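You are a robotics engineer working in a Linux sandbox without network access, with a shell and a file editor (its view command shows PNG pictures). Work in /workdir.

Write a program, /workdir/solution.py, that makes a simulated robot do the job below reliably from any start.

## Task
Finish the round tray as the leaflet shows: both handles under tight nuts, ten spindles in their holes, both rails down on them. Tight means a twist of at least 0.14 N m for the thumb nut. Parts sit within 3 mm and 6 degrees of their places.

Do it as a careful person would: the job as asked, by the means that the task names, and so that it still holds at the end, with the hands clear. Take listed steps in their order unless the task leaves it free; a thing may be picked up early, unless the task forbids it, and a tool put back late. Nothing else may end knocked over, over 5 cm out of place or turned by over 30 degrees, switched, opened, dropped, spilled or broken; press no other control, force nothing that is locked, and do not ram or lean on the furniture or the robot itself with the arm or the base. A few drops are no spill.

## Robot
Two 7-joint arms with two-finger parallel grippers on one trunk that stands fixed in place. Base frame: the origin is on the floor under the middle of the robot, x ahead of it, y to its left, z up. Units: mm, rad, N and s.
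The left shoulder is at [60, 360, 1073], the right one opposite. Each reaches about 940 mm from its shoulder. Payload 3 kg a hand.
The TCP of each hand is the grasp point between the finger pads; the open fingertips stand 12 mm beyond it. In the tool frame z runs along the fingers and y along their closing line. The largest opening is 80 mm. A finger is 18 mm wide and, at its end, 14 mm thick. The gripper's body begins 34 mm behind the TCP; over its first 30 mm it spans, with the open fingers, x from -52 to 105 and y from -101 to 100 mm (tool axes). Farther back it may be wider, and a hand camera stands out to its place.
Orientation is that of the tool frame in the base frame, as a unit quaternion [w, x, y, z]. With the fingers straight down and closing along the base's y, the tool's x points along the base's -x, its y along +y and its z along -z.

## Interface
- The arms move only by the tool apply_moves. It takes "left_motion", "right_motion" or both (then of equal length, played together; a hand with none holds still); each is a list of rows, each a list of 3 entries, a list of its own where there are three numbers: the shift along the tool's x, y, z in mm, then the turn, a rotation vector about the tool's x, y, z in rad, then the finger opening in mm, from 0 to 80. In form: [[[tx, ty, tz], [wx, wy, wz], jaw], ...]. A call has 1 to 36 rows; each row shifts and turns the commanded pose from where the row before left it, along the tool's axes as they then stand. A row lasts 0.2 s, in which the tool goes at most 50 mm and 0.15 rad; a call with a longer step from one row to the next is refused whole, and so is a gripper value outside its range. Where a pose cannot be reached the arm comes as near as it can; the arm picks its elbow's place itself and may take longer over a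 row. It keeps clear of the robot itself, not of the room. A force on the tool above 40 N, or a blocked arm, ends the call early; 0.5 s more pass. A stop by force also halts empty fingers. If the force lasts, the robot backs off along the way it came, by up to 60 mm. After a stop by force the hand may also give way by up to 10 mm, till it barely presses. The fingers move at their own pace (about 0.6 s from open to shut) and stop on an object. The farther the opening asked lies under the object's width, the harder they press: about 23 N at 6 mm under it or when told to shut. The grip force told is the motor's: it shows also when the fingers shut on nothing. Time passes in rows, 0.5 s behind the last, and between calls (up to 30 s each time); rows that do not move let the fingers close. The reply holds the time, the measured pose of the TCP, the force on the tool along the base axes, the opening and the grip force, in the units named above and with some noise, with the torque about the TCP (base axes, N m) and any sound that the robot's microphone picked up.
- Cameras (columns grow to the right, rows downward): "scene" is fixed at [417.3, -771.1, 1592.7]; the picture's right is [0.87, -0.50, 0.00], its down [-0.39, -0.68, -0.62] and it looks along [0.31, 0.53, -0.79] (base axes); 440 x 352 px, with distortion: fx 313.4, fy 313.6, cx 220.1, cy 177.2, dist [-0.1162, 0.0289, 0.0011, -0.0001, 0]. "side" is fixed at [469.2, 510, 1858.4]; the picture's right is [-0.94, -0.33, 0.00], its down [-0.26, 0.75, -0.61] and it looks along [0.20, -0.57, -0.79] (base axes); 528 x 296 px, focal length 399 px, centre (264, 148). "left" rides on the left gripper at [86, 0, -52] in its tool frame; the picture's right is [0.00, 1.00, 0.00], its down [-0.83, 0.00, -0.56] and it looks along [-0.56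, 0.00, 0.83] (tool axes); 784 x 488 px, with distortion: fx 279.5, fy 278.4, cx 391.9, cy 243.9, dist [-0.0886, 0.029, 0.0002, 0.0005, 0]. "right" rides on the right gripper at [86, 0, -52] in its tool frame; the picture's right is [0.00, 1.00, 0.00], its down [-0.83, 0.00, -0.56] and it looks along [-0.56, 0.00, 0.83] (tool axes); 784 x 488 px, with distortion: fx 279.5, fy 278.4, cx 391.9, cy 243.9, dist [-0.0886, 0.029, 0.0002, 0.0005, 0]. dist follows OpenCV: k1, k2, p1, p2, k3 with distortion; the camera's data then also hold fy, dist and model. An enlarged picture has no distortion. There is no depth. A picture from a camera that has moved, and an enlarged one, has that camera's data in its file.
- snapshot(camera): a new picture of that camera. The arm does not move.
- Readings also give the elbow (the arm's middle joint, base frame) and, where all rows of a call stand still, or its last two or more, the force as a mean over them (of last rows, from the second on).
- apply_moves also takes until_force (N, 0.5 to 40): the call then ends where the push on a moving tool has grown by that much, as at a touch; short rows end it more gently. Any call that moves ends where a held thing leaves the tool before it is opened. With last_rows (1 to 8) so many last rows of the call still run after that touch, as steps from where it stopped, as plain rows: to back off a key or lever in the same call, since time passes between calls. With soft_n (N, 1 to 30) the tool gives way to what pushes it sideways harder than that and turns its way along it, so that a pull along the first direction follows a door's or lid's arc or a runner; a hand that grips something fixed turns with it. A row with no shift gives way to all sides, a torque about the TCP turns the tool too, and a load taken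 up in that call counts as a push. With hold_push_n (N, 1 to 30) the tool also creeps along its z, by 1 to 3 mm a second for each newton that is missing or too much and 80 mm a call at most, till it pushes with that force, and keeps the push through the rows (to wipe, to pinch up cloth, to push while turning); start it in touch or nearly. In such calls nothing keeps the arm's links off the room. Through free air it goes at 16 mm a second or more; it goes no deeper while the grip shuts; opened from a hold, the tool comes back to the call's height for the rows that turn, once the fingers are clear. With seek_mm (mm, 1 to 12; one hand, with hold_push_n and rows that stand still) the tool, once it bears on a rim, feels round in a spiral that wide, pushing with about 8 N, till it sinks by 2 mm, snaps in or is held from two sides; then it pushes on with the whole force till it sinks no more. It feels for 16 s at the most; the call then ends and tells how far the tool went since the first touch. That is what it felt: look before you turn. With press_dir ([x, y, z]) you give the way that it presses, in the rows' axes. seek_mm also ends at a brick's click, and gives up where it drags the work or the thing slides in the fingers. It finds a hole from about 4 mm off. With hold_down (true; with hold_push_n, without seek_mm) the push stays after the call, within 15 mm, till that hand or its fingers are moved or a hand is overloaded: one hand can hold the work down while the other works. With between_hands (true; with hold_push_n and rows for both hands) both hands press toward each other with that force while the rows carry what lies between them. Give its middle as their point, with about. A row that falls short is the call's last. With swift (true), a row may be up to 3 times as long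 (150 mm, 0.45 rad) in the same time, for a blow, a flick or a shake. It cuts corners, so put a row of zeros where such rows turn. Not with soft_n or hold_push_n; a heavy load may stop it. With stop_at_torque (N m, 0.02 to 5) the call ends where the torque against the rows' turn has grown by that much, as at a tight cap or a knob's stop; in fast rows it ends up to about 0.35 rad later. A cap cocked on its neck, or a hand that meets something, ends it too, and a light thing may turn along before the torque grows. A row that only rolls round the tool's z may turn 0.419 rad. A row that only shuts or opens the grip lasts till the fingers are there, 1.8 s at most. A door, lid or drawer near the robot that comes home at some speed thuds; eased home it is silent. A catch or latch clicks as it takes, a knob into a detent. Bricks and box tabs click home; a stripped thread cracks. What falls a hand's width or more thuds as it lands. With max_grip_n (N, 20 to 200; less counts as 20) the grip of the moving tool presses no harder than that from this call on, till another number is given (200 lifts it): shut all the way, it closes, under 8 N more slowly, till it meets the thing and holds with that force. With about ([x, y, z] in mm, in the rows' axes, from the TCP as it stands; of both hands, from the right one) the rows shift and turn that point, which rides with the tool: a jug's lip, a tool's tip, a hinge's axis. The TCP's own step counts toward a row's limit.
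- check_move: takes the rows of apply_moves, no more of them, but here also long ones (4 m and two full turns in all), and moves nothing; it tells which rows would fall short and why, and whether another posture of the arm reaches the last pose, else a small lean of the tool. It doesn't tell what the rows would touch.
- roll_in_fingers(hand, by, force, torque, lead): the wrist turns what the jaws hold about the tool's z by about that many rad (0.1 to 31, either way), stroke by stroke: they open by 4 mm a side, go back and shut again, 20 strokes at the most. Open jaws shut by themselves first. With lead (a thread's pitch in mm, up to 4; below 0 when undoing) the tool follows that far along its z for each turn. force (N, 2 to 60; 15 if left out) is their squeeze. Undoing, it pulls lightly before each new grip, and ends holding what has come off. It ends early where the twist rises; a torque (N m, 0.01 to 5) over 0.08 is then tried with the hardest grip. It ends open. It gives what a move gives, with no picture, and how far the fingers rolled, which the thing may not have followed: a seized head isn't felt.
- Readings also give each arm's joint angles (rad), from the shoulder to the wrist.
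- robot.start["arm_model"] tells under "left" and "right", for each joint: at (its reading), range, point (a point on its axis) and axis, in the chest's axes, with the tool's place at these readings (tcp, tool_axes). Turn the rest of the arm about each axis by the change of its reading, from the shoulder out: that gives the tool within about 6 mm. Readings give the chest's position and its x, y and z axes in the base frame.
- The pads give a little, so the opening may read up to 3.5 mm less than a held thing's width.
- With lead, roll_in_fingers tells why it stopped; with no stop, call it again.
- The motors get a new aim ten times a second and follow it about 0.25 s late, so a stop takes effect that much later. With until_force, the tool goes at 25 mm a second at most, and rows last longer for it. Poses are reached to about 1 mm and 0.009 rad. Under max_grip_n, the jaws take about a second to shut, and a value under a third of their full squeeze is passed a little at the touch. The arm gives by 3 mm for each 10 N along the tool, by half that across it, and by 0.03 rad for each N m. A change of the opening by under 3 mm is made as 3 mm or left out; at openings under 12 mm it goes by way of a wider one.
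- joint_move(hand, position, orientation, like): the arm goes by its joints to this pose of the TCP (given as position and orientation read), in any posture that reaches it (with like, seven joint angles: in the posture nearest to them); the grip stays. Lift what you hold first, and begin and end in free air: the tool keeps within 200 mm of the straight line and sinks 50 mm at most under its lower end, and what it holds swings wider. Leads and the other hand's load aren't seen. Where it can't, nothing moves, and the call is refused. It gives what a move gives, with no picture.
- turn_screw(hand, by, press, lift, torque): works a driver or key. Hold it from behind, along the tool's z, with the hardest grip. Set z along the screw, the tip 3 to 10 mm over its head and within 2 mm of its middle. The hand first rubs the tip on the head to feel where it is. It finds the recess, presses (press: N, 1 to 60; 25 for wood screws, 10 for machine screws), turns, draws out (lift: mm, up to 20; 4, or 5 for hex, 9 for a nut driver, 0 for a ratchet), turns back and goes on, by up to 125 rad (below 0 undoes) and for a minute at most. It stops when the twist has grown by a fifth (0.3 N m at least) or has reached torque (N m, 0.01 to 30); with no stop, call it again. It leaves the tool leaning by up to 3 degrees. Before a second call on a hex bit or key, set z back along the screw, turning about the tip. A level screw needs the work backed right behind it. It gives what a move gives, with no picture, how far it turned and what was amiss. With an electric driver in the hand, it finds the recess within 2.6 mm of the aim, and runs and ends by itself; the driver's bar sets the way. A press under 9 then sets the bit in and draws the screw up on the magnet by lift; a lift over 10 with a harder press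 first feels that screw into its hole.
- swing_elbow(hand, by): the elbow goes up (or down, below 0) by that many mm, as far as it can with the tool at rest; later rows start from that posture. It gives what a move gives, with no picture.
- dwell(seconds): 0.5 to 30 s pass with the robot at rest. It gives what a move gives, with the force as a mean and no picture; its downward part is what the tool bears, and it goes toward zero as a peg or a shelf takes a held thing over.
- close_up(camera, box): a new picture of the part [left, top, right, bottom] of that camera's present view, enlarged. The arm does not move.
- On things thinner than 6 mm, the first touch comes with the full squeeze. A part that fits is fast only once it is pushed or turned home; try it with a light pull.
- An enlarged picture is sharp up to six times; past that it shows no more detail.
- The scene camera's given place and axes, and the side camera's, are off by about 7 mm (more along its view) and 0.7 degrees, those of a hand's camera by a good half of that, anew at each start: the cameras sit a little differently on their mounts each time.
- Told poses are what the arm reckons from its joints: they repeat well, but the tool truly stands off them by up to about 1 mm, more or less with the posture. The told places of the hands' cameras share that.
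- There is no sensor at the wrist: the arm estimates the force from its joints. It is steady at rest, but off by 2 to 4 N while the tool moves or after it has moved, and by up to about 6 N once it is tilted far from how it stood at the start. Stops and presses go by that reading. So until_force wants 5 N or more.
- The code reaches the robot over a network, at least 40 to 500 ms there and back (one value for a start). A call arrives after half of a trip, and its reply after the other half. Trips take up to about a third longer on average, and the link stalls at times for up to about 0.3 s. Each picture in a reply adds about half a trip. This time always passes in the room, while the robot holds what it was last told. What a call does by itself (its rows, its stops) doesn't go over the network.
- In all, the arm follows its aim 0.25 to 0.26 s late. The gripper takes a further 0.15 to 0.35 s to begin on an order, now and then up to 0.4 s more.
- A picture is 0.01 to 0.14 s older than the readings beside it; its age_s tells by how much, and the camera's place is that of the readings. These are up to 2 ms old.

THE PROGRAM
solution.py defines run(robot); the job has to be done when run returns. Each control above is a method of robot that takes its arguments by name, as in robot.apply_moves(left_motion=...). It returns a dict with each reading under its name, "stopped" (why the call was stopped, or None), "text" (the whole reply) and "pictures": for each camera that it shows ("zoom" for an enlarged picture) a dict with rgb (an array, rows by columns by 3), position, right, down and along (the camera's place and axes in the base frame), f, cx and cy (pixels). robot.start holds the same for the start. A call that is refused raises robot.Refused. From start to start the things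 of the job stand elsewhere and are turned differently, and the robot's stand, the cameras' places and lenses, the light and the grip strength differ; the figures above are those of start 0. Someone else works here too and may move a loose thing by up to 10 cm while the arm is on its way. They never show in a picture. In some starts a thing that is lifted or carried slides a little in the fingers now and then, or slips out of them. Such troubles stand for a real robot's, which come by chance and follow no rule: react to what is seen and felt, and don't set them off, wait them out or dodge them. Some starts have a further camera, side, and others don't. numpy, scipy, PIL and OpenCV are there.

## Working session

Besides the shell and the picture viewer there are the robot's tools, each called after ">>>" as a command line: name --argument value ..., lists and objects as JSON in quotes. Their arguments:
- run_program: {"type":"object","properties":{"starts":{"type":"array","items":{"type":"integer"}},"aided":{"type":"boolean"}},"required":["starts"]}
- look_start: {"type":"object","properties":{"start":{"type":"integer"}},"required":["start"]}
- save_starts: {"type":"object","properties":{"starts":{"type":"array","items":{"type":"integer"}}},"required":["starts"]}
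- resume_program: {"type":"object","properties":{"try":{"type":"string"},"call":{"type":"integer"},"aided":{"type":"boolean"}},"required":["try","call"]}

Start 0 reads:
clock: 0.0
left_position: [572.8, 110.3, 1053.4]
left_orientation: [0.001, -0.001, 1.0, -0.001]
left_ft_force: [-0.1, 0.0, 0.0]
left_ft_torque: [0.0, -0.01, 0.0]
left_width: 79.9
left_grip_force: 0.2
left_joint angles: [0.365, 0.082, 0.091, 2.014, -0.007, 1.044, 0.461]
left_elbow: [158.0, 315.0, 1380.9]
right_position: [411.3, -329.7, 1000.7]
right_orientation: [0.001, 0.001, 1.0, 0.001]
right_ft_force: [0.0, 0.0, 0.0]
right_ft_torque: [0.0, -0.01, 0.0]
right_width: 79.9
right_grip_force: 0.0
right_joint angles: [0.014, -0.518, 0.075, 2.779, 0.051, 0.88, 0.049]
right_elbow: [-25.0, -354.8, 1387.8]
chest position: [-0.1, 0.2, 1073.0]
chest axes: [[1.0, 0.0, 0.0], [0.0, 1.0, 0.0], [0.0, 0.0, 1.0]]
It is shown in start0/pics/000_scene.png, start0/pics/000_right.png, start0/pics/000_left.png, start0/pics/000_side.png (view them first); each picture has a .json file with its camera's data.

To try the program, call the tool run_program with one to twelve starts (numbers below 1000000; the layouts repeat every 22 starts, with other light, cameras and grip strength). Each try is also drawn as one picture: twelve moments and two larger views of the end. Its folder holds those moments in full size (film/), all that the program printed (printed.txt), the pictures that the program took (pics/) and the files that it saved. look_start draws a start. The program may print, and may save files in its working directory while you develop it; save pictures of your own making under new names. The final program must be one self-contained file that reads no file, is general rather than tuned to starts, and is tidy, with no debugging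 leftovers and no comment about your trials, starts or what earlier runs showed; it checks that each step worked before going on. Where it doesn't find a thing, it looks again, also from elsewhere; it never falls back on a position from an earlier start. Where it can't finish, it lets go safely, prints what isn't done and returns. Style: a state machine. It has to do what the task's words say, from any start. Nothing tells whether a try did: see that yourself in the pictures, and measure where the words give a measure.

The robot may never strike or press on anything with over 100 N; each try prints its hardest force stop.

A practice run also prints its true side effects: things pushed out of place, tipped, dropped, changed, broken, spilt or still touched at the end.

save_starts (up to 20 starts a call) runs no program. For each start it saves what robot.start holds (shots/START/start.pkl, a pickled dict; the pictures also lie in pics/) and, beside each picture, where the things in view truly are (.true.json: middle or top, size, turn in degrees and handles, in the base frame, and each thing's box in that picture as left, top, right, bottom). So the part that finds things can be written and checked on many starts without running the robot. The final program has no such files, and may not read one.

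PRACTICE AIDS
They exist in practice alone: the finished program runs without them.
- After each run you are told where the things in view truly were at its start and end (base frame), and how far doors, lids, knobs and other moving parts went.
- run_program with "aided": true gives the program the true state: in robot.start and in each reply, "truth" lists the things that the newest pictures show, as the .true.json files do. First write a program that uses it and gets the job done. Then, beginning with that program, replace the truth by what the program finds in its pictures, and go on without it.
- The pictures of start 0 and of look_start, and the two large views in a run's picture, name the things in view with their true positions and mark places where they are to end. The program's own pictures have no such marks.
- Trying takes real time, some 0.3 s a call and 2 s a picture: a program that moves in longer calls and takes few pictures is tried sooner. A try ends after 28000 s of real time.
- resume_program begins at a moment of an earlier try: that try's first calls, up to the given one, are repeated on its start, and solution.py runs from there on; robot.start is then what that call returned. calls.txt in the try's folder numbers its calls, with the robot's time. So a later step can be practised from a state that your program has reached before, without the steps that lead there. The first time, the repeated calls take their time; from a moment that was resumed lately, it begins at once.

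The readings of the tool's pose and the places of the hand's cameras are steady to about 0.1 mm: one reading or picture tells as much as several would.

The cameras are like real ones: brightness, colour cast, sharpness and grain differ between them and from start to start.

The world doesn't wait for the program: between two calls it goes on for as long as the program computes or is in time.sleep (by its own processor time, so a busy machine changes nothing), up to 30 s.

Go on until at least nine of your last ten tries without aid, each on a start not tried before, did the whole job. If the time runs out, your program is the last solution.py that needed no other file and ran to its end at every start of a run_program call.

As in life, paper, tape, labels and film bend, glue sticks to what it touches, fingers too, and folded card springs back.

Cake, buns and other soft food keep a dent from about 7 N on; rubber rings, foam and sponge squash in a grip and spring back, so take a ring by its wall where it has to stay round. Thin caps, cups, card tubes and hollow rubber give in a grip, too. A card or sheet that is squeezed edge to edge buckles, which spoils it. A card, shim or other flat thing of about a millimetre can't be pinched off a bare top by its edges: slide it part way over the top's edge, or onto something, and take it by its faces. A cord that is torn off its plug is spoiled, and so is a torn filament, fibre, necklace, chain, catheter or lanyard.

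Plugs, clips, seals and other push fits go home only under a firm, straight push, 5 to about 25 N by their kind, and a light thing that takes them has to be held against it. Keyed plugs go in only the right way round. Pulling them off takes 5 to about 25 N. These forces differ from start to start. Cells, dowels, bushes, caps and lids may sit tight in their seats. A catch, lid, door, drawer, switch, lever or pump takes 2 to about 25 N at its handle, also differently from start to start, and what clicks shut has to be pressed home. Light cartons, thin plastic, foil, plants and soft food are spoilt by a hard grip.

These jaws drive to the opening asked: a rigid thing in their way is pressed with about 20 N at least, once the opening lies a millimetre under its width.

```bash
cd /workdir; ls -laR . | head -60; cat start0/pics/*.json | head -150; nproc; free -g; python3 -c "import cv2,scipy,numpy,sys;print(cv2.__version__,scipy.__version__,numpy.__version__,sys.version)"
```

```text
.:
total 16
drwxr-xr-x  4 agent agent 4096 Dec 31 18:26 .
drwxr-xr-x 22 root  root  4096 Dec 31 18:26 ..
drwxr-xr-x  2 agent agent 4096 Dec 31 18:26 pics
drwxr-xr-x  3 agent agent 4096 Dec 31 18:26 start0

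./pics:
total 8
drwxr-xr-x 2 agent agent 4096 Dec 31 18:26 .
drwxr-xr-x 4 agent agent 4096 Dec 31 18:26 ..

./start0:
total 12
drwxr-xr-x 3 agent agent 4096 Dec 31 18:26 .
drwxr-xr-x 4 agent agent 4096 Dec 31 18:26 ..
drwxr-xr-x 2 agent agent 4096 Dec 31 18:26 pics

./start0/pics:
total 1488
drwxr-xr-x 2 agent agent   4096 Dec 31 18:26 .
drwxr-xr-x 3 agent agent   4096 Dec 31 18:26 ..
-rw-r--r-- 1 agent agent    271 Jan  1  1970 000_left.json
-rw-r--r-- 1 agent agent 572797 Jan  1  1970 000_left.png
-rw-r--r-- 1 agent agent    271 Jan  1  1970 000_right.json
-rw-r--r-- 1 agent agent 438816 Jan  1  1970 000_right.png
-rw-r--r-- 1 agent agent    276 Jan  1  1970 000_scene.json
-rw-r--r-- 1 agent agent 247234 Jan  1  1970 000_scene.png
-rw-r--r-- 1 agent agent    195 Jan  1  1970 000_side.json
-rw-r--r-- 1 agent agent 231589 Jan  1  1970 000_side.png
{"position": [486.1, 111.2, 1105.5], "right": [-0.0017, 1.0, -0.0018], "down": [0.8258, 0.0025, 0.5641], "along": [0.5641, -0.0005, -0.8258], "f": 279.5, "cx": 391.9, "cy": 243.9, "fy": 278.4, "dist": [-0.0886, 0.029, 0.0002, 0.0005, 0], "model": "radial", "age_s": 0.04}{"position": [324.6, -329.3, 1052.6], "right": [0.0015, 1.0, 0.0019], "down": [0.8254, -0.0024, 0.5645], "along": [0.5645, 0.0008, -0.8255], "f": 279.5, "cx": 391.9, "cy": 243.9, "fy": 278.4, "dist": [-0.0886, 0.029, 0.0002, 0.0005, 0], "model": "radial", "age_s": 0.013}{"position": [417.3, -771.1, 1592.7], "right": [0.8679, -0.4968, 0.0], "down": [-0.3912, -0.6835, -0.6162], "along": [0.3061, 0.5348, -0.7876], "f": 313.4, "cx": 220.1, "cy": 177.2, "fy": 313.6, "dist": [-0.1162, 0.0289, 0.0011, -0.0001, 0], "model": "radial", "age_s": 0.101}{"position": [469.2, 510.0, 1858.4], "right": [-0.945, -0.327, 0.0], "down": [-0.2595, 0.7501, -0.6082], "along": [0.1989,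 -0.5748, -0.7938], "f": 398.8, "cx": 264.0, "cy": 148.0, "age_s": 0.074}2
               total        used        free      shared  buff/cache   available
Mem:               3           0           3           0           0           3
Swap:              0           0           0
4.12.0 1.16.1 2.3.5 3.13.15 (main, Aug  5 2026, 12:25:43) [GCC 15.3.0]
```

View /workdir/start0/pics/000_scene.png

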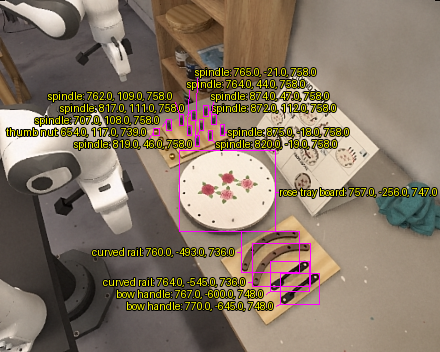

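View /workdir/start0/pics/000_right.png

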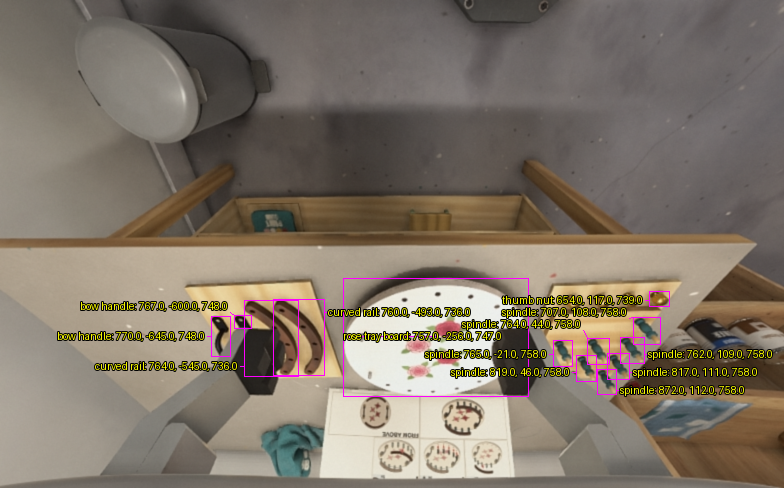

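View /workdir/start0/pics/000_left.png

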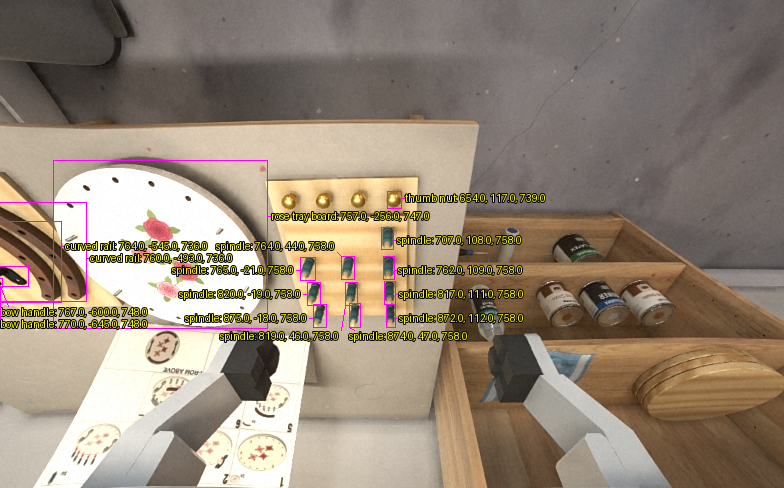

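View /workdir/start0/pics/000_side.png

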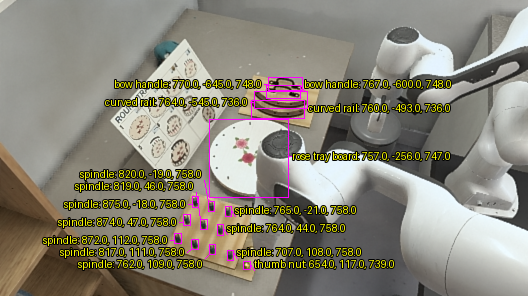

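>>> save_starts --starts '[0,1,2,3,4,5,6,7,8,9,10]'

```text
shots/0: start.pkl, pics/000_scene.true.json, pics/000_right.true.json, pics/000_left.true.json, pics/000_side.true.json
shots/1: start.pkl, pics/000_scene.true.json, pics/000_right.true.json, pics/000_left.true.json, pics/000_side.true.json
shots/2: start.pkl, pics/000_scene.true.json, pics/000_right.true.json, pics/000_left.true.json, pics/000_side.true.json
shots/3: start.pkl, pics/000_scene.true.json, pics/000_right.true.json, pics/000_left.true.json, pics/000_side.true.json
shots/4: start.pkl, pics/000_scene.true.json, pics/000_right.true.json, pics/000_left.true.json, pics/000_side.true.json
shots/5: start.pkl, pics/000_scene.true.json, pics/000_right.true.json, pics/000_left.true.json, pics/000_side.true.json
shots/6: start.pkl, pics/000_scene.true.json, pics/000_right.true.json, pics/000_left.true.json, pics/000_side.true.json
shots/7: start.pkl, pics/000_scene.true.json, pics/000_right.true.json, pics/000_left.true.json, pics/000_side.true.json
shots/8: start.pkl, pics/000_scene.true.json, pics/000_right.true.json, pics/000_left.true.json, pics/000_side.true.json
shots/9: start.pkl, pics/000_scene.true.json, pics/000_right.true.json, pics/000_left.true.json, pics/000_side.true.json
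shots/10: start.pkl, pics/000_scene.true.json, pics/000_right.true.json, pics/000_left.true.json, pics/000_side.true.json
```

>>> save_starts --starts '[11,12,13,14,15,16,17,18,19,20,21]'

```text
shots/11: start.pkl, pics/000_scene.true.json, pics/000_right.true.json, pics/000_left.true.json, pics/000_side.true.json
shots/12: start.pkl, pics/000_scene.true.json, pics/000_right.true.json, pics/000_left.true.json, pics/000_side.true.json
shots/13: start.pkl, pics/000_scene.true.json, pics/000_right.true.json, pics/000_left.true.json, pics/000_side.true.json
shots/14: start.pkl, pics/000_scene.true.json, pics/000_right.true.json, pics/000_left.true.json, pics/000_side.true.json
shots/15: start.pkl, pics/000_scene.true.json, pics/000_right.true.json, pics/000_left.true.json, pics/000_side.true.json
shots/16: start.pkl, pics/000_scene.true.json, pics/000_right.true.json, pics/000_left.true.json, pics/000_side.true.json
shots/17: start.pkl, pics/000_scene.true.json, pics/000_right.true.json, pics/000_left.true.json, pics/000_side.true.json
shots/18: start.pkl, pics/000_scene.true.json, pics/000_right.true.json, pics/000_left.true.json, pics/000_side.true.json
shots/19: start.pkl, pics/000_scene.true.json, pics/000_right.true.json, pics/000_left.true.json, pics/000_side.true.json
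shots/20: start.pkl, pics/000_scene.true.json, pics/000_right.true.json, pics/000_left.true.json, pics/000_side.true.json
shots/21: start.pkl, pics/000_scene.true.json, pics/000_right.true.json, pics/000_left.true.json, pics/000_side.true.json
```

```bash
cd /workdir; ls -R shots/0; cat shots/0/pics/000_scene.true.json; echo; python3 -c "
import pickle
d=pickle.load(open('shots/0/start.pkl','rb'))
for k,v in d.items():
    if k=='pictures':
        for c,p in v.items(): print(c,{a:(b.shape if a=='rgb' else b) for a,b in p.items()})
    else: print(k,repr(v))
"
```

```text
shots/0:
pics
start.pkl

shots/0/pics:
000_left.json
000_left.png
000_left.true.json
000_right.json
000_right.png
000_right.true.json
000_scene.json
000_scene.png
000_scene.true.json
000_side.json
000_side.png
000_side.true.json
{"time_s": 0.0, "things": [{"name": "rose tray board", "centre": [757.0, -256.0, 747.0], "size": [320.0, 320.0, 54.0], "yaw": -87.0, "tilt": 0, "foot_top_z": [720.0, 774.0], "box": [179, 150, 275, 231]}, {"name": "spindle", "centre": [872.0, 112.0, 758.0], "size": [16.0, 16.0, 56.0], "yaw": -89.0, "tilt": 0, "foot_top_z": [730.0, 786.0], "box": [203, 105, 208, 116]}, {"name": "spindle", "centre": [874.0, 47.0, 758.0], "size": [16.0, 16.0, 56.0], "yaw": -89.0, "tilt": 0, "foot_top_z": [730.0, 786.0], "box": [211, 114, 216, 124]}, {"name": "spindle", "centre": [875.0, -18.0, 758.0], "size": [16.0, 16.0, 56.0], "yaw": -89.0, "tilt": 0, "foot_top_z": [730.0, 786.0], "box": [220, 124, 224, 135]}, {"name": "spindle", "centre": [817.0, 111.0, 758.0], "size": [16.0, 16.0, 56.0], "yaw": -89.0, "tilt": 0, "foot_top_z": [730.0, 786.0], "box": [191, 110, 196, 120]}, {"name": "spindle", "centre": [819.0, 46.0, 758.0], "size": [16.0, 16.0, 56.0], "yaw": -89.0, "tilt": 0, "foot_top_z": [730.0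, 786.0], "box": [199, 119, 203, 130]}, {"name": "spindle", "centre": [820.0, -19.0, 758.0], "size": [16.0, 16.0, 56.0], "yaw": -89.0, "tilt": 0, "foot_top_z": [730.0, 786.0], "box": [208, 130, 212, 140]}, {"name": "spindle", "centre": [762.0, 109.0, 758.0], "size": [16.0, 16.0, 56.0], "yaw": -89.0, "tilt": 0, "foot_top_z": [730.0, 786.0], "box": [179, 114, 183, 125]}, {"name": "spindle", "centre": [764.0, 44.0, 758.0], "size": [16.0, 16.0, 56.0], "yaw": -89.0, "tilt": 0, "foot_top_z": [730.0, 786.0], "box": [187, 125, 191, 135]}, {"name": "spindle", "centre": [765.0, -21.0, 758.0], "size": [16.0, 16.0, 56.0], "yaw": -89.0, "tilt": 0, "foot_top_z": [730.0, 786.0], "box": [195, 135, 199, 146]}, {"name": "spindle", "centre": [707.0, 108.0, 758.0], "size": [16.0, 16.0, 56.0], "yaw": -89.0, "tilt": 0, "foot_top_z": [730.0, 786.0], "box": [166, 119, 171, 130]}, {"name": "curved rail", "centre": [760.0, -493.0, 736.0], "size": [211.0, 57.0, 14.0], "yaw": 4.0, "tilt": 0, "foot_top_z": [729.0, 743.0], "box": [241, 231, 299, 272]}, {"name": "bow handle", "centre": [767.0, -600.0, 748.0], "size": [22.0, 139.0, 39.0], "yaw": -86.0, "tilt": 0, "foot_top_z": [729.0, 768.0], "box": [270, 261, 309, 291]}, {"name": "curved rail", "centre": [764.0, -545.0, 736.0], "size": [211.0, 57.0, 14.0], "yaw": 4.0, "tilt": 0, "foot_top_z": [729.0, 743.0], "box": [252, 243, 310, 286]}, {"name": "bow handle", "centre": [770.0, -645.0, 748.0], "size": [22.0, 139.0, 39.0], "yaw": -86.0, "tilt": 0, "foot_top_z": [729.0, 768.0], "box": [280, 273, 319, 304]}, {"name": "thumb nut", "centre": [654.0, 117.0, 739.0], "size": [20.0, 20.0, 21.0], "yaw": 1.0, "tilt": 0, "foot_top_z": [729.0, 750.0], "box": [153, 128, 159, 135]}]}
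stopped None
text 'clock: 0.0\nleft_position: [572.8, 110.3, 1053.4]\nleft_orientation: [0.001, -0.001, 1.0, -0.001]\nleft_ft_force: [-0.1, 0.0, 0.0]\nleft_ft_torque: [0.0, -0.01, 0.0]\nleft_width: 79.9\nleft_grip_force: 0.2\nleft_joint angles: [0.365, 0.082, 0.091, 2.014, -0.007, 1.044, 0.461]\nleft_elbow: [158.0, 315.0, 1380.9]\nright_position: [411.3, -329.7, 1000.7]\nright_orientation: [0.001, 0.001, 1.0, 0.001]\nright_ft_force: [0.0, 0.0, 0.0]\nright_ft_torque: [0.0, -0.01, 0.0]\nright_width: 79.9\nright_grip_force: 0.0\nright_joint angles: [0.014, -0.518, 0.075, 2.779, 0.051, 0.88, 0.049]\nright_elbow: [-25.0, -354.8, 1387.8]\nchest position: [-0.1, 0.2, 1073.0]\nchest axes: [[1.0, 0.0, 0.0], [0.0, 1.0, 0.0], [0.0, 0.0, 1.0]]'
clock 0.0
left_position [572.8, 110.3, 1053.4]
left_orientation [0.001, -0.001, 1.0, -0.001]
left_ft_force [-0.1, 0.0, 0.0]
left_ft_torque [0.0, -0.01, 0.0]
left_width 79.9
left_grip_force 0.2
left_joint angles [0.365, 0.082, 0.091, 2.014, -0.007, 1.044, 0.461]
left_elbow [158.0, 315.0, 1380.9]
right_position [411.3, -329.7, 1000.7]
right_orientation [0.001, 0.001, 1.0, 0.001]
right_ft_force [0.0, 0.0, 0.0]
right_ft_torque [0.0, -0.01, 0.0]
right_width 79.9
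right_grip_force 0.0
right_joint angles [0.014, -0.518, 0.075, 2.779, 0.051, 0.88, 0.049]
right_elbow [-25.0, -354.8, 1387.8]
chest position [-0.1, 0.2, 1073.0]
chest axes [[1.0, 0.0, 0.0], [0.0, 1.0, 0.0], [0.0, 0.0, 1.0]]
scene {'position': array([ 417.3, -771.1, 1592.7]), 'right': array([ 0.8679, -0.4968,  0.    ]), 'down': array([-0.3912, -0.6835, -0.6162]), 'along': array([ 0.3061,  0.5348, -0.7876]), 'f': 313.4, 'cx': 220.1, 'cy': 177.2, 'fy': 313.6, 'dist': array([-1.162e-01,  2.890e-02,  1.100e-03, -1.000e-04,  0.000e+00]), 'model': 'radial', 'age_s': 0.101, 'rgb': (352, 440, 3)}
right {'position': array([ 324.6, -329.3, 1052.6]), 'right': array([0.0015, 1.    , 0.0019]), 'down': array([ 0.8254, -0.0024,  0.5645]), 'along': array([ 5.645e-01,  8.000e-04, -8.255e-01]), 'f': 279.5, 'cx': 391.9, 'cy': 243.9, 'fy': 278.4, 'dist': array([-0.0886,  0.029 ,  0.0002,  0.0005,  0.    ]), 'model': 'radial', 'age_s': 0.013, 'rgb': (488, 784, 3)}
left {'position': array([ 486.1,  111.2, 1105.5]), 'right': array([-0.0017,  1.    , -0.0018]), 'down': array([0.8258, 0.0025, 0.5641]), 'along': array([ 5.641e-01, -5.000e-04, -8.258e-01]), 'f': 279.5, 'cx': 391.9, 'cy': 243.9, 'fy': 278.4, 'dist': array([-0.0886,  0.029 ,  0.0002,  0.0005,  0.    ]), 'model': 'radial', 'age_s': 0.04, 'rgb': (488, 784, 3)}
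side {'position': array([ 469.2,  510. , 1858.4]), 'right': array([-0.945, -0.327,  0.   ]), 'down': array([-0.2595,  0.7501, -0.6082]), 'along': array([ 0.1989, -0.5748, -0.7938]), 'f': 398.8, 'cx': 264.0, 'cy': 148.0, 'age_s': 0.074, 'rgb': (296, 528, 3)}
arm_model {'left': {'at': [0.36425, 0.08273, 0.09058, 2.01324, -0.0075, 1.04353, 0.45989], 'range': [[-2.86234, 2.86234], [-1.72788, 1.72788], [-2.86234, 2.86234], [0.10472, 3.03687], [-2.86234, 2.86234], [-0.57596, 3.12414], [-3.64774, 2.07694]], 'point': [[60.0, 360.0, 0.0], [60.0, 360.0, 0.0], [84.4, 350.7, 314.9], [158.2, 314.6, 308.1], [493.6, 149.7, 187.1], [493.6, 149.7, 187.1], [572.7, 110.6, 80.3]], 'axis': [[0.0, 0.0, -1.0], [0.3562, 0.9344, 0.0], [-0.0771, 0.0294, -0.9966], [0.439, 0.8985, -0.0075], [-0.7759, 0.3833, 0.501], [0.4423, 0.8969, -0.001], [-0.0017, 0.002, 1.0]], 'slides': [False, False, False, False, False, False, False], 'tcp': [572.8, 110.4, -19.7], 'tool_axes': [[-1.0, -0.0017, -0.0017], [-0.0017, 1.0, -0.002], [0.0017, -0.002, -1.0]]}, 'right': {'at': [0.01379, -0.51854, 0.07575, 2.77822, 0.05027, 0.87895, 0.04887], 'range': [[-2.86234, 2.86234], [-1.72788, 1.72788], [-2.86234, 2.86234], [0.10472, 3.03687], [-2.86234, 2.86234], [-0.57596, 3.12414], [-3.64774, 2.07694]], 'point': [[60.0, -360.0, 0.0], [60.0, -360.0, 0.0], [-96.6, -362.2, 274.5], [-25.3, -354.9, 315.2], [322.8, -333.9, 134.5], [322.8, -333.9, 134.5], [411.0, -329.6, 27.7]], 'axis': [[0.0, 0.0, 1.0], [-0.0138, 0.9999, 0.0], [-0.4956, -0.0068, 0.8685], [-0.0795, 0.9961, -0.0375], [0.7707, 0.0375, -0.6361], [-0.0476, 0.9989, 0.0012], [0.0023, 0.0013, -1.0]], 'slides': [False, False, False, False, False, False, False], 'tcp': [411.2, -329.5, -72.3], 'tool_axes': [[-1.0, 0.0013, -0.0023], [0.0013, 1.0, 0.0013], [0.0023, 0.0013, -1.0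]]}}
```

```bash
cd /workdir; cat > /tmp/summ.py <<'E'
import json,pickle,glob,numpy as np,cv2
for s in range(22):
    d=pickle.load(open(f'shots/{s}/start.pkl','rb'))
    th={}
    for f in glob.glob(f'shots/{s}/pics/*.true.json'):
        for t in json.load(open(f))['things']:
            th[(t['name'],tuple(t['centre']))]=t
    print('== start',s,list(d['pictures']),d['left_position'],d['right_position'], d['chest position'], 'sh',d['arm_model']['left']['point'][0])
    names={}
    for (n,c),t in th.items(): names.setdefault(n,[]).append(t)
    for n,l in names.items():
        print('  ',n,len(l),l[0]['size'],l[0]['foot_top_z'],[(t['centre'][:2],t['yaw']) for t in l[:(4 if n!='spindle' else 1)]])
E
python3 /tmp/summ.py
python3 - <<'E'
import pickle,cv2,numpy as np
ims=[]
for s in range(22):
    d=pickle.load(open(f'/workdir/shots/{s}/start.pkl','rb'))
    im=d['pictures']['scene']['rgb'][:,:,::-1].copy()
    im=cv2.resize(im,(440,352))
    cv2.putText(im,str(s),(5,25),0,1,(0,255,255),2)
    ims.append(im)
while len(ims)<24: ims.append(ims[0]*0)
for k in range(2):
    cv2.imwrite(f'/tmp/m{k}.png',np.vstack([np.hstack(ims[k*12+i*4:k*12+i*4+4]) for i in range(3)]))
E
```

```text
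== start 0 ['scene', 'right', 'left', 'side'] [572.8, 110.3, 1053.4] [411.3, -329.7, 1000.7] [-0.1, 0.2, 1073.0] sh [60.0, 360.0, 0.0]
   rose tray board 1 [320.0, 320.0, 54.0] [720.0, 774.0] [([757.0, -256.0], -87.0)]
   spindle 10 [16.0, 16.0, 56.0] [730.0, 786.0] [([872.0, 112.0], -89.0)]
   curved rail 2 [211.0, 57.0, 14.0] [729.0, 743.0] [([760.0, -493.0], 4.0), ([764.0, -545.0], 4.0)]
   bow handle 2 [22.0, 139.0, 39.0] [729.0, 768.0] [([767.0, -600.0], -86.0), ([770.0, -645.0], -86.0)]
   thumb nut 1 [20.0, 20.0, 21.0] [729.0, 750.0] [([654.0, 117.0], 1.0)]
== start 1 ['scene', 'right', 'left', 'side'] [661.7, 125.1, 1008.8] [522.1, -302.7, 989.6] [-0.0, -0.0, 1072.8] sh [60.0, 360.0, 0.0]
   rose tray board 1 [320.0, 320.0, 54.0] [720.0, 774.0] [([765.0, -265.0], -90.0)]
   spindle 10 [16.0, 16.0, 56.0] [730.0, 786.0] [([870.0, 100.0], -90.0)]
   curved rail 2 [211.0, 57.0, 14.0] [729.0, 743.0] [([720.0, -502.0], 8.0), ([727.0, -554.0], 8.0)]
   bow handle 2 [22.0, 139.0, 39.0] [729.0, 768.0] [([734.0, -609.0], -82.0), ([740.0, -654.0], -82.0)]
   thumb nut 1 [20.0, 20.0, 21.0] [729.0, 750.0] [([652.0, 110.0], 0.0)]
== start 2 ['scene', 'right', 'left', 'side'] [515.4, 137.0, 1079.2] [563.2, -326.0, 1064.6] [-0.0, -0.1, 1073.0] sh [60.0, 360.0, 0.0]
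   rose tray board 1 [320.0, 320.0, 54.0] [720.0, 774.0] [([752.0, -269.0], -91.0)]
   spindle 10 [16.0, 16.0, 56.0] [730.0, 786.0] [([870.0, 105.0], -92.0)]
   curved rail 2 [211.0, 57.0, 14.0] [729.0, 743.0] [([720.0, -509.0], -1.0), ([719.0, -561.0], -1.0)]
   bow handle 2 [22.0, 139.0, 39.0] [729.0, 768.0] [([719.0, -617.0], -91.0), ([718.0, -662.0], -91.0)]
   thumb nut 1 [20.0, 20.0, 21.0] [729.0, 750.0] [([653.0, 124.0], -2.0)]
== start 3 ['scene', 'right', 'left', 'side'] [418.6, 578.0, 1086.9] [488.9, -336.4, 999.7] [-0.1, -0.0, 1072.9] sh [60.0, 360.0, 0.0]
   rose tray board 1 [320.0, 320.0, 54.0] [720.0, 774.0] [([772.0, -266.0], -93.0)]
   spindle 10 [16.0, 16.0, 56.0] [730.0, 786.0] [([870.0, 100.0], -90.0)]
   curved rail 2 [211.0, 57.0, 14.0] [729.0, 743.0] [([773.0, -496.0], 2.0), ([775.0, -548.0], 2.0)]
   bow handle 2 [22.0, 139.0, 39.0] [729.0, 768.0] [([777.0, -603.0], -88.0), ([778.0, -648.0], -88.0)]
   thumb nut 1 [20.0, 20.0, 21.0] [729.0, 750.0] [([652.0, 110.0], 0.0)]
== start 4 ['scene', 'right', 'left', 'side'] [615.5, 121.2, 1008.4] [488.7, -299.7, 981.5] [0.3, -0.1, 1072.9] sh [60.0, 360.0, 0.0]
   rose tray board 1 [320.0, 320.0, 54.0] [720.0, 774.0] [([757.0, -264.0], -95.0)]
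   spindle 10 [16.0, 16.0, 56.0] [730.0, 786.0] [([870.0, 100.0], -90.0)]
   curved rail 2 [211.0, 57.0, 14.0] [729.0, 743.0] [([765.0, -497.0], 0.0), ([765.0, -549.0], 0.0)]
   bow handle 2 [22.0, 139.0, 39.0] [729.0, 768.0] [([765.0, -605.0], -90.0), ([765.0, -650.0], -90.0)]
   thumb nut 1 [20.0, 20.0, 21.0] [729.0, 750.0] [([652.0, 110.0], 0.0)]
== start 5 ['scene', 'right', 'left', 'side'] [623.7, 140.3, 995.7] [513.1, -363.6, 997.3] [0.0, -0.1, 1073.1] sh [60.0, 360.0, 0.0]
   rose tray board 1 [320.0, 320.0, 54.0] [720.0, 774.0] [([767.0, -246.0], -91.0)]
   spindle 10 [16.0, 16.0, 56.0] [730.0, 786.0] [([870.0, 108.0], -90.0)]
   curved rail 2 [211.0, 57.0, 14.0] [729.0, 743.0] [([753.0, -507.0], -12.0), ([743.0, -558.0], -12.0)]
   bow handle 2 [22.0, 139.0, 39.0] [729.0, 768.0] [([731.0, -613.0], -102.0), ([722.0, -657.0], -102.0)]
   thumb nut 1 [20.0, 20.0, 21.0] [729.0, 750.0] [([652.0, 116.0], 0.0)]
== start 6 ['scene', 'right', 'left', 'side'] [419.0, 578.5, 1040.9] [534.9, -437.0, 1038.4] [-0.2, 0.0, 1072.9] sh [60.0, 360.0, 0.0]
   rose tray board 1 [320.0, 320.0, 54.0] [720.0, 774.0] [([747.0, -260.0], -93.0)]
   spindle 10 [16.0, 16.0, 56.0] [730.0, 786.0] [([870.0, 100.0], -90.0)]
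   curved rail 2 [211.0, 57.0, 14.0] [729.0, 743.0] [([776.0, -501.0], -5.0), ([771.0, -553.0], -5.0)]
   bow handle 2 [22.0, 139.0, 39.0] [729.0, 768.0] [([767.0, -609.0], -95.0), ([763.0, -653.0], -95.0)]
   thumb nut 1 [20.0, 20.0, 21.0] [729.0, 750.0] [([652.0, 110.0], 0.0)]
== start 7 ['scene', 'right', 'left', 'side'] [563.9, 109.7, 1057.9] [431.2, -320.7, 996.0] [0.2, -0.1, 1072.9] sh [60.0, 360.0, 0.0]
   rose tray board 1 [320.0, 320.0, 54.0] [720.0, 774.0] [([762.0, -270.0], -92.0)]
   spindle 10 [16.0, 16.0, 56.0] [730.0, 786.0] [([867.0, 103.0], -91.0)]
   curved rail 2 [211.0, 57.0, 14.0] [729.0, 743.0] [([757.0, -505.0], 4.0), ([761.0, -557.0], 4.0)]
   bow handle 2 [22.0, 139.0, 39.0] [729.0, 768.0] [([765.0, -612.0], -86.0), ([768.0, -657.0], -86.0)]
   thumb nut 1 [20.0, 20.0, 21.0] [729.0, 750.0] [([649.0, 115.0], -1.0)]
== start 8 ['scene', 'right', 'left', 'side'] [518.1, 88.2, 1012.2] [582.3, -341.5, 1026.7] [0.0, 0.0, 1072.8] sh [60.0, 360.0, 0.0]
   rose tray board 1 [320.0, 320.0, 54.0] [720.0, 774.0] [([768.0, -271.0], -92.0)]
   spindle 10 [16.0, 16.0, 56.0] [730.0, 786.0] [([866.0, 98.0], -87.0)]
   curved rail 2 [211.0, 57.0, 14.0] [729.0, 743.0] [([779.0, -500.0], -1.0), ([778.0, -552.0], -1.0)]
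   bow handle 2 [22.0, 139.0, 39.0] [729.0, 768.0] [([777.0, -608.0], -91.0), ([777.0, -653.0], -91.0)]
   thumb nut 1 [20.0, 20.0, 21.0] [729.0, 750.0] [([648.0, 98.0], 3.0)]
== start 9 ['scene', 'right', 'left', 'side'] [668.0, 149.0, 995.3] [304.0, -702.2, 1002.1] [-0.0, 0.1, 1072.9] sh [60.0, 360.0, 0.0]
   rose tray board 1 [320.0, 320.0, 54.0] [720.0, 774.0] [([747.0, -255.0], -91.0)]
   spindle 10 [16.0, 16.0, 56.0] [730.0, 786.0] [([870.0, 100.0], -90.0)]
   curved rail 2 [211.0, 57.0, 14.0] [729.0, 743.0] [([760.0, -493.0], 6.0), ([766.0, -545.0], 6.0)]
   bow handle 2 [22.0, 139.0, 39.0] [729.0, 768.0] [([772.0, -600.0], -84.0), ([776.0, -645.0], -84.0)]
   thumb nut 1 [20.0, 20.0, 21.0] [729.0, 750.0] [([652.0, 110.0], 0.0)]
== start 10 ['scene', 'right', 'left', 'side'] [530.7, 130.1, 1047.5] [529.5, -327.9, 993.1] [0.1, -0.1, 1073.0] sh [60.0, 360.0, 0.0]
   rose tray board 1 [320.0, 320.0, 54.0] [720.0, 774.0] [([768.0, -259.0], -87.0)]
   spindle 10 [16.0, 16.0, 56.0] [730.0, 786.0] [([870.0, 100.0], -90.0)]
   curved rail 2 [211.0, 57.0, 14.0] [729.0, 743.0] [([756.0, -494.0], -2.0), ([754.0, -546.0], -2.0)]
   bow handle 2 [22.0, 139.0, 39.0] [729.0, 768.0] [([752.0, -601.0], -92.0), ([750.0, -646.0], -92.0)]
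   thumb nut 1 [20.0, 20.0, 21.0] [729.0, 750.0] [([652.0, 110.0], 0.0)]
== start 11 ['scene', 'right', 'left', 'side'] [419.0, 577.9, 1021.5] [553.3, -308.6, 1035.7] [-0.1, -0.1, 1072.7] sh [60.0, 360.0, 0.0]
   rose tray board 1 [320.0, 320.0, 54.0] [720.0, 774.0] [([745.0, -261.0], -93.0)]
   spindle 10 [16.0, 16.0, 56.0] [730.0, 786.0] [([870.0, 100.0], -90.0)]
   curved rail 2 [211.0, 57.0, 14.0] [729.0, 743.0] [([761.0, -493.0], 1.0), ([762.0, -545.0], 1.0)]
   bow handle 2 [22.0, 139.0, 39.0] [729.0, 768.0] [([763.0, -601.0], -89.0), ([765.0, -646.0], -89.0)]
   thumb nut 1 [20.0, 20.0, 21.0] [729.0, 750.0] [([652.0, 110.0], 0.0)]
== start 12 ['scene', 'right', 'left', 'side'] [419.2, 576.8, 985.0] [467.0, -378.7, 1078.1] [0.1, -0.0, 1072.9] sh [60.0, 360.0, 0.0]
   rose tray board 1 [320.0, 320.0, 54.0] [720.0, 774.0] [([762.0, -266.0], -85.0)]
   spindle 10 [16.0, 16.0, 56.0] [730.0, 786.0] [([870.0, 100.0], -90.0)]
   curved rail 2 [211.0, 57.0, 14.0] [729.0, 743.0] [([741.0, -502.0], 2.0), ([743.0, -554.0], 2.0)]
   bow handle 2 [22.0, 139.0, 39.0] [729.0, 768.0] [([744.0, -609.0], -88.0), ([745.0, -654.0], -88.0)]
   thumb nut 1 [20.0, 20.0, 21.0] [729.0, 750.0] [([652.0, 110.0], 0.0)]
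== start 13 ['scene', 'right', 'left', 'side'] [525.8, 102.7, 1036.8] [464.8, -300.2, 1085.9] [0.0, -0.1, 1073.1] sh [60.0, 360.0, 0.0]
   rose tray board 1 [320.0, 320.0, 54.0] [720.0, 774.0] [([770.0, -271.0], -91.0)]
   spindle 10 [16.0, 16.0, 56.0] [730.0, 786.0] [([871.0, 90.0], -95.0)]
   curved rail 2 [211.0, 57.0, 14.0] [729.0, 743.0] [([777.0, -497.0], 1.0), ([778.0, -549.0], 1.0)]
   bow handle 2 [22.0, 139.0, 39.0] [729.0, 768.0] [([779.0, -604.0], -89.0), ([780.0, -649.0], -89.0)]
   thumb nut 1 [20.0, 20.0, 21.0] [729.0, 750.0] [([655.0, 120.0], -5.0)]
== start 14 ['scene', 'right', 'left', 'side'] [581.1, 164.5, 1077.1] [538.3, -391.7, 1051.7] [-0.2, 0.1, 1073.0] sh [60.0, 360.0, 0.0]
   rose tray board 1 [320.0, 320.0, 54.0] [720.0, 774.0] [([754.0, -260.0], -87.0)]
   spindle 10 [16.0, 16.0, 56.0] [730.0, 786.0] [([872.0, 106.0], -91.0)]
   curved rail 2 [211.0, 57.0, 14.0] [729.0, 743.0] [([758.0, -501.0], -3.0), ([756.0, -553.0], -3.0)]
   bow handle 2 [22.0, 139.0, 39.0] [729.0, 768.0] [([753.0, -609.0], -93.0), ([751.0, -653.0], -93.0)]
   thumb nut 1 [20.0, 20.0, 21.0] [729.0, 750.0] [([654.0, 120.0], -1.0)]
== start 15 ['scene', 'right', 'left', 'side'] [677.1, 174.9, 1048.9] [507.6, -324.6, 1035.1] [0.0, 0.1, 1073.0] sh [60.0, 360.0, 0.0]
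   rose tray board 1 [320.0, 320.0, 54.0] [720.0, 774.0] [([765.0, -274.0], -91.0)]
   spindle 10 [16.0, 16.0, 56.0] [730.0, 786.0] [([870.0, 100.0], -90.0)]
   curved rail 2 [211.0, 57.0, 14.0] [729.0, 743.0] [([765.0, -501.0], 1.0), ([766.0, -553.0], 1.0)]
   bow handle 2 [22.0, 139.0, 39.0] [729.0, 768.0] [([767.0, -609.0], -89.0), ([768.0, -654.0], -89.0)]
   thumb nut 1 [20.0, 20.0, 21.0] [729.0, 750.0] [([652.0, 110.0], 0.0)]
== start 16 ['scene', 'right', 'left', 'side'] [420.8, 574.9, 1064.0] [546.3, -430.1, 1017.8] [0.1, -0.1, 1073.2] sh [60.0, 360.0, 0.0]
   rose tray board 1 [320.0, 320.0, 54.0] [720.0, 774.0] [([751.0, -280.0], -90.0)]
   spindle 10 [16.0, 16.0, 56.0] [730.0, 786.0] [([870.0, 100.0], -90.0)]
   curved rail 2 [211.0, 57.0, 14.0] [729.0, 743.0] [([767.0, -499.0], -1.0), ([767.0, -551.0], -1.0)]
   bow handle 2 [22.0, 139.0, 39.0] [729.0, 768.0] [([766.0, -607.0], -91.0), ([765.0, -652.0], -91.0)]
   thumb nut 1 [20.0, 20.0, 21.0] [729.0, 750.0] [([652.0, 110.0], 0.0)]
== start 17 ['scene', 'right', 'left', 'side'] [418.8, 578.5, 1064.1] [533.4, -405.0, 1066.4] [0.2, 0.1, 1073.0] sh [60.0, 360.0, 0.0]
   rose tray board 1 [320.0, 320.0, 54.0] [720.0, 774.0] [([745.0, -253.0], -91.0)]
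   spindle 10 [16.0, 16.0, 56.0] [730.0, 786.0] [([870.0, 100.0], -90.0)]
   curved rail 2 [211.0, 57.0, 14.0] [729.0, 743.0] [([766.0, -501.0], -3.0), ([763.0, -553.0], -3.0)]
   bow handle 2 [22.0, 139.0, 39.0] [729.0, 768.0] [([760.0, -609.0], -93.0), ([758.0, -654.0], -93.0)]
   thumb nut 1 [20.0, 20.0, 21.0] [729.0, 750.0] [([652.0, 110.0], 0.0)]
== start 18 ['scene', 'right', 'left', 'side'] [545.6, 162.6, 1054.6] [515.6, -418.6, 1079.9] [0.1, 0.1, 1073.1] sh [60.0, 360.0, 0.0]
   rose tray board 1 [320.0, 320.0, 54.0] [720.0, 774.0] [([777.0, -262.0], -90.0)]
   spindle 10 [16.0, 16.0, 56.0] [730.0, 786.0] [([867.0, 111.0], -86.0)]
   curved rail 2 [211.0, 57.0, 14.0] [729.0, 743.0] [([746.0, -510.0], -7.0), ([740.0, -562.0], -7.0)]
   bow handle 2 [22.0, 139.0, 39.0] [729.0, 768.0] [([734.0, -617.0], -97.0), ([728.0, -662.0], -97.0)]
   thumb nut 1 [20.0, 20.0, 21.0] [729.0, 750.0] [([649.0, 104.0], 4.0)]
== start 19 ['scene', 'right', 'left', 'side'] [534.9, 162.5, 1058.5] [404.2, -321.5, 982.9] [-0.0, -0.1, 1073.0] sh [60.0, 360.0, 0.0]
   rose tray board 1 [320.0, 320.0, 54.0] [720.0, 774.0] [([765.0, -265.0], -90.0)]
   spindle 10 [16.0, 16.0, 56.0] [730.0, 786.0] [([866.0, 118.0], -83.0)]
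   curved rail 2 [211.0, 57.0, 14.0] [729.0, 743.0] [([792.0, -496.0], -1.0), ([792.0, -548.0], -1.0)]
   bow handle 2 [22.0, 139.0, 39.0] [729.0, 768.0] [([791.0, -604.0], -91.0), ([791.0, -649.0], -91.0)]
   thumb nut 1 [20.0, 20.0, 21.0] [729.0, 750.0] [([648.0, 100.0], 7.0)]
== start 20 ['scene', 'right', 'left', 'side'] [688.5, 112.3, 1039.0] [455.8, -283.0, 1071.7] [0.2, 0.0, 1073.0] sh [60.0, 360.0, 0.0]
   rose tray board 1 [320.0, 320.0, 54.0] [720.0, 774.0] [([765.0, -265.0], -90.0)]
   spindle 10 [16.0, 16.0, 56.0] [730.0, 786.0] [([874.0, 97.0], -95.0)]
   curved rail 2 [211.0, 57.0, 14.0] [729.0, 743.0] [([792.0, -497.0], -4.0), ([789.0, -549.0], -4.0)]
   bow handle 2 [22.0, 139.0, 39.0] [729.0, 768.0] [([786.0, -605.0], -94.0), ([783.0, -650.0], -94.0)]
   thumb nut 1 [20.0, 20.0, 21.0] [729.0, 750.0] [([658.0, 127.0], -5.0)]
== start 21 ['scene', 'right', 'left', 'side'] [419.8, 576.5, 1076.1] [596.0, -346.0, 1032.5] [0.1, 0.1, 1072.9] sh [60.0, 360.0, 0.0]
   rose tray board 1 [320.0, 320.0, 54.0] [720.0, 774.0] [([766.0, -266.0], -89.0)]
   spindle 10 [16.0, 16.0, 56.0] [730.0, 786.0] [([866.0, 103.0], -87.0)]
   curved rail 2 [211.0, 57.0, 14.0] [729.0, 743.0] [([751.0, -500.0], 1.0), ([751.0, -552.0], 1.0)]
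   bow handle 2 [22.0, 139.0, 39.0] [729.0, 768.0] [([752.0, -608.0], -89.0), ([752.0, -653.0], -89.0)]
   thumb nut 1 [20.0, 20.0, 21.0] [729.0, 750.0] [([648.0, 102.0], 3.0)]
```

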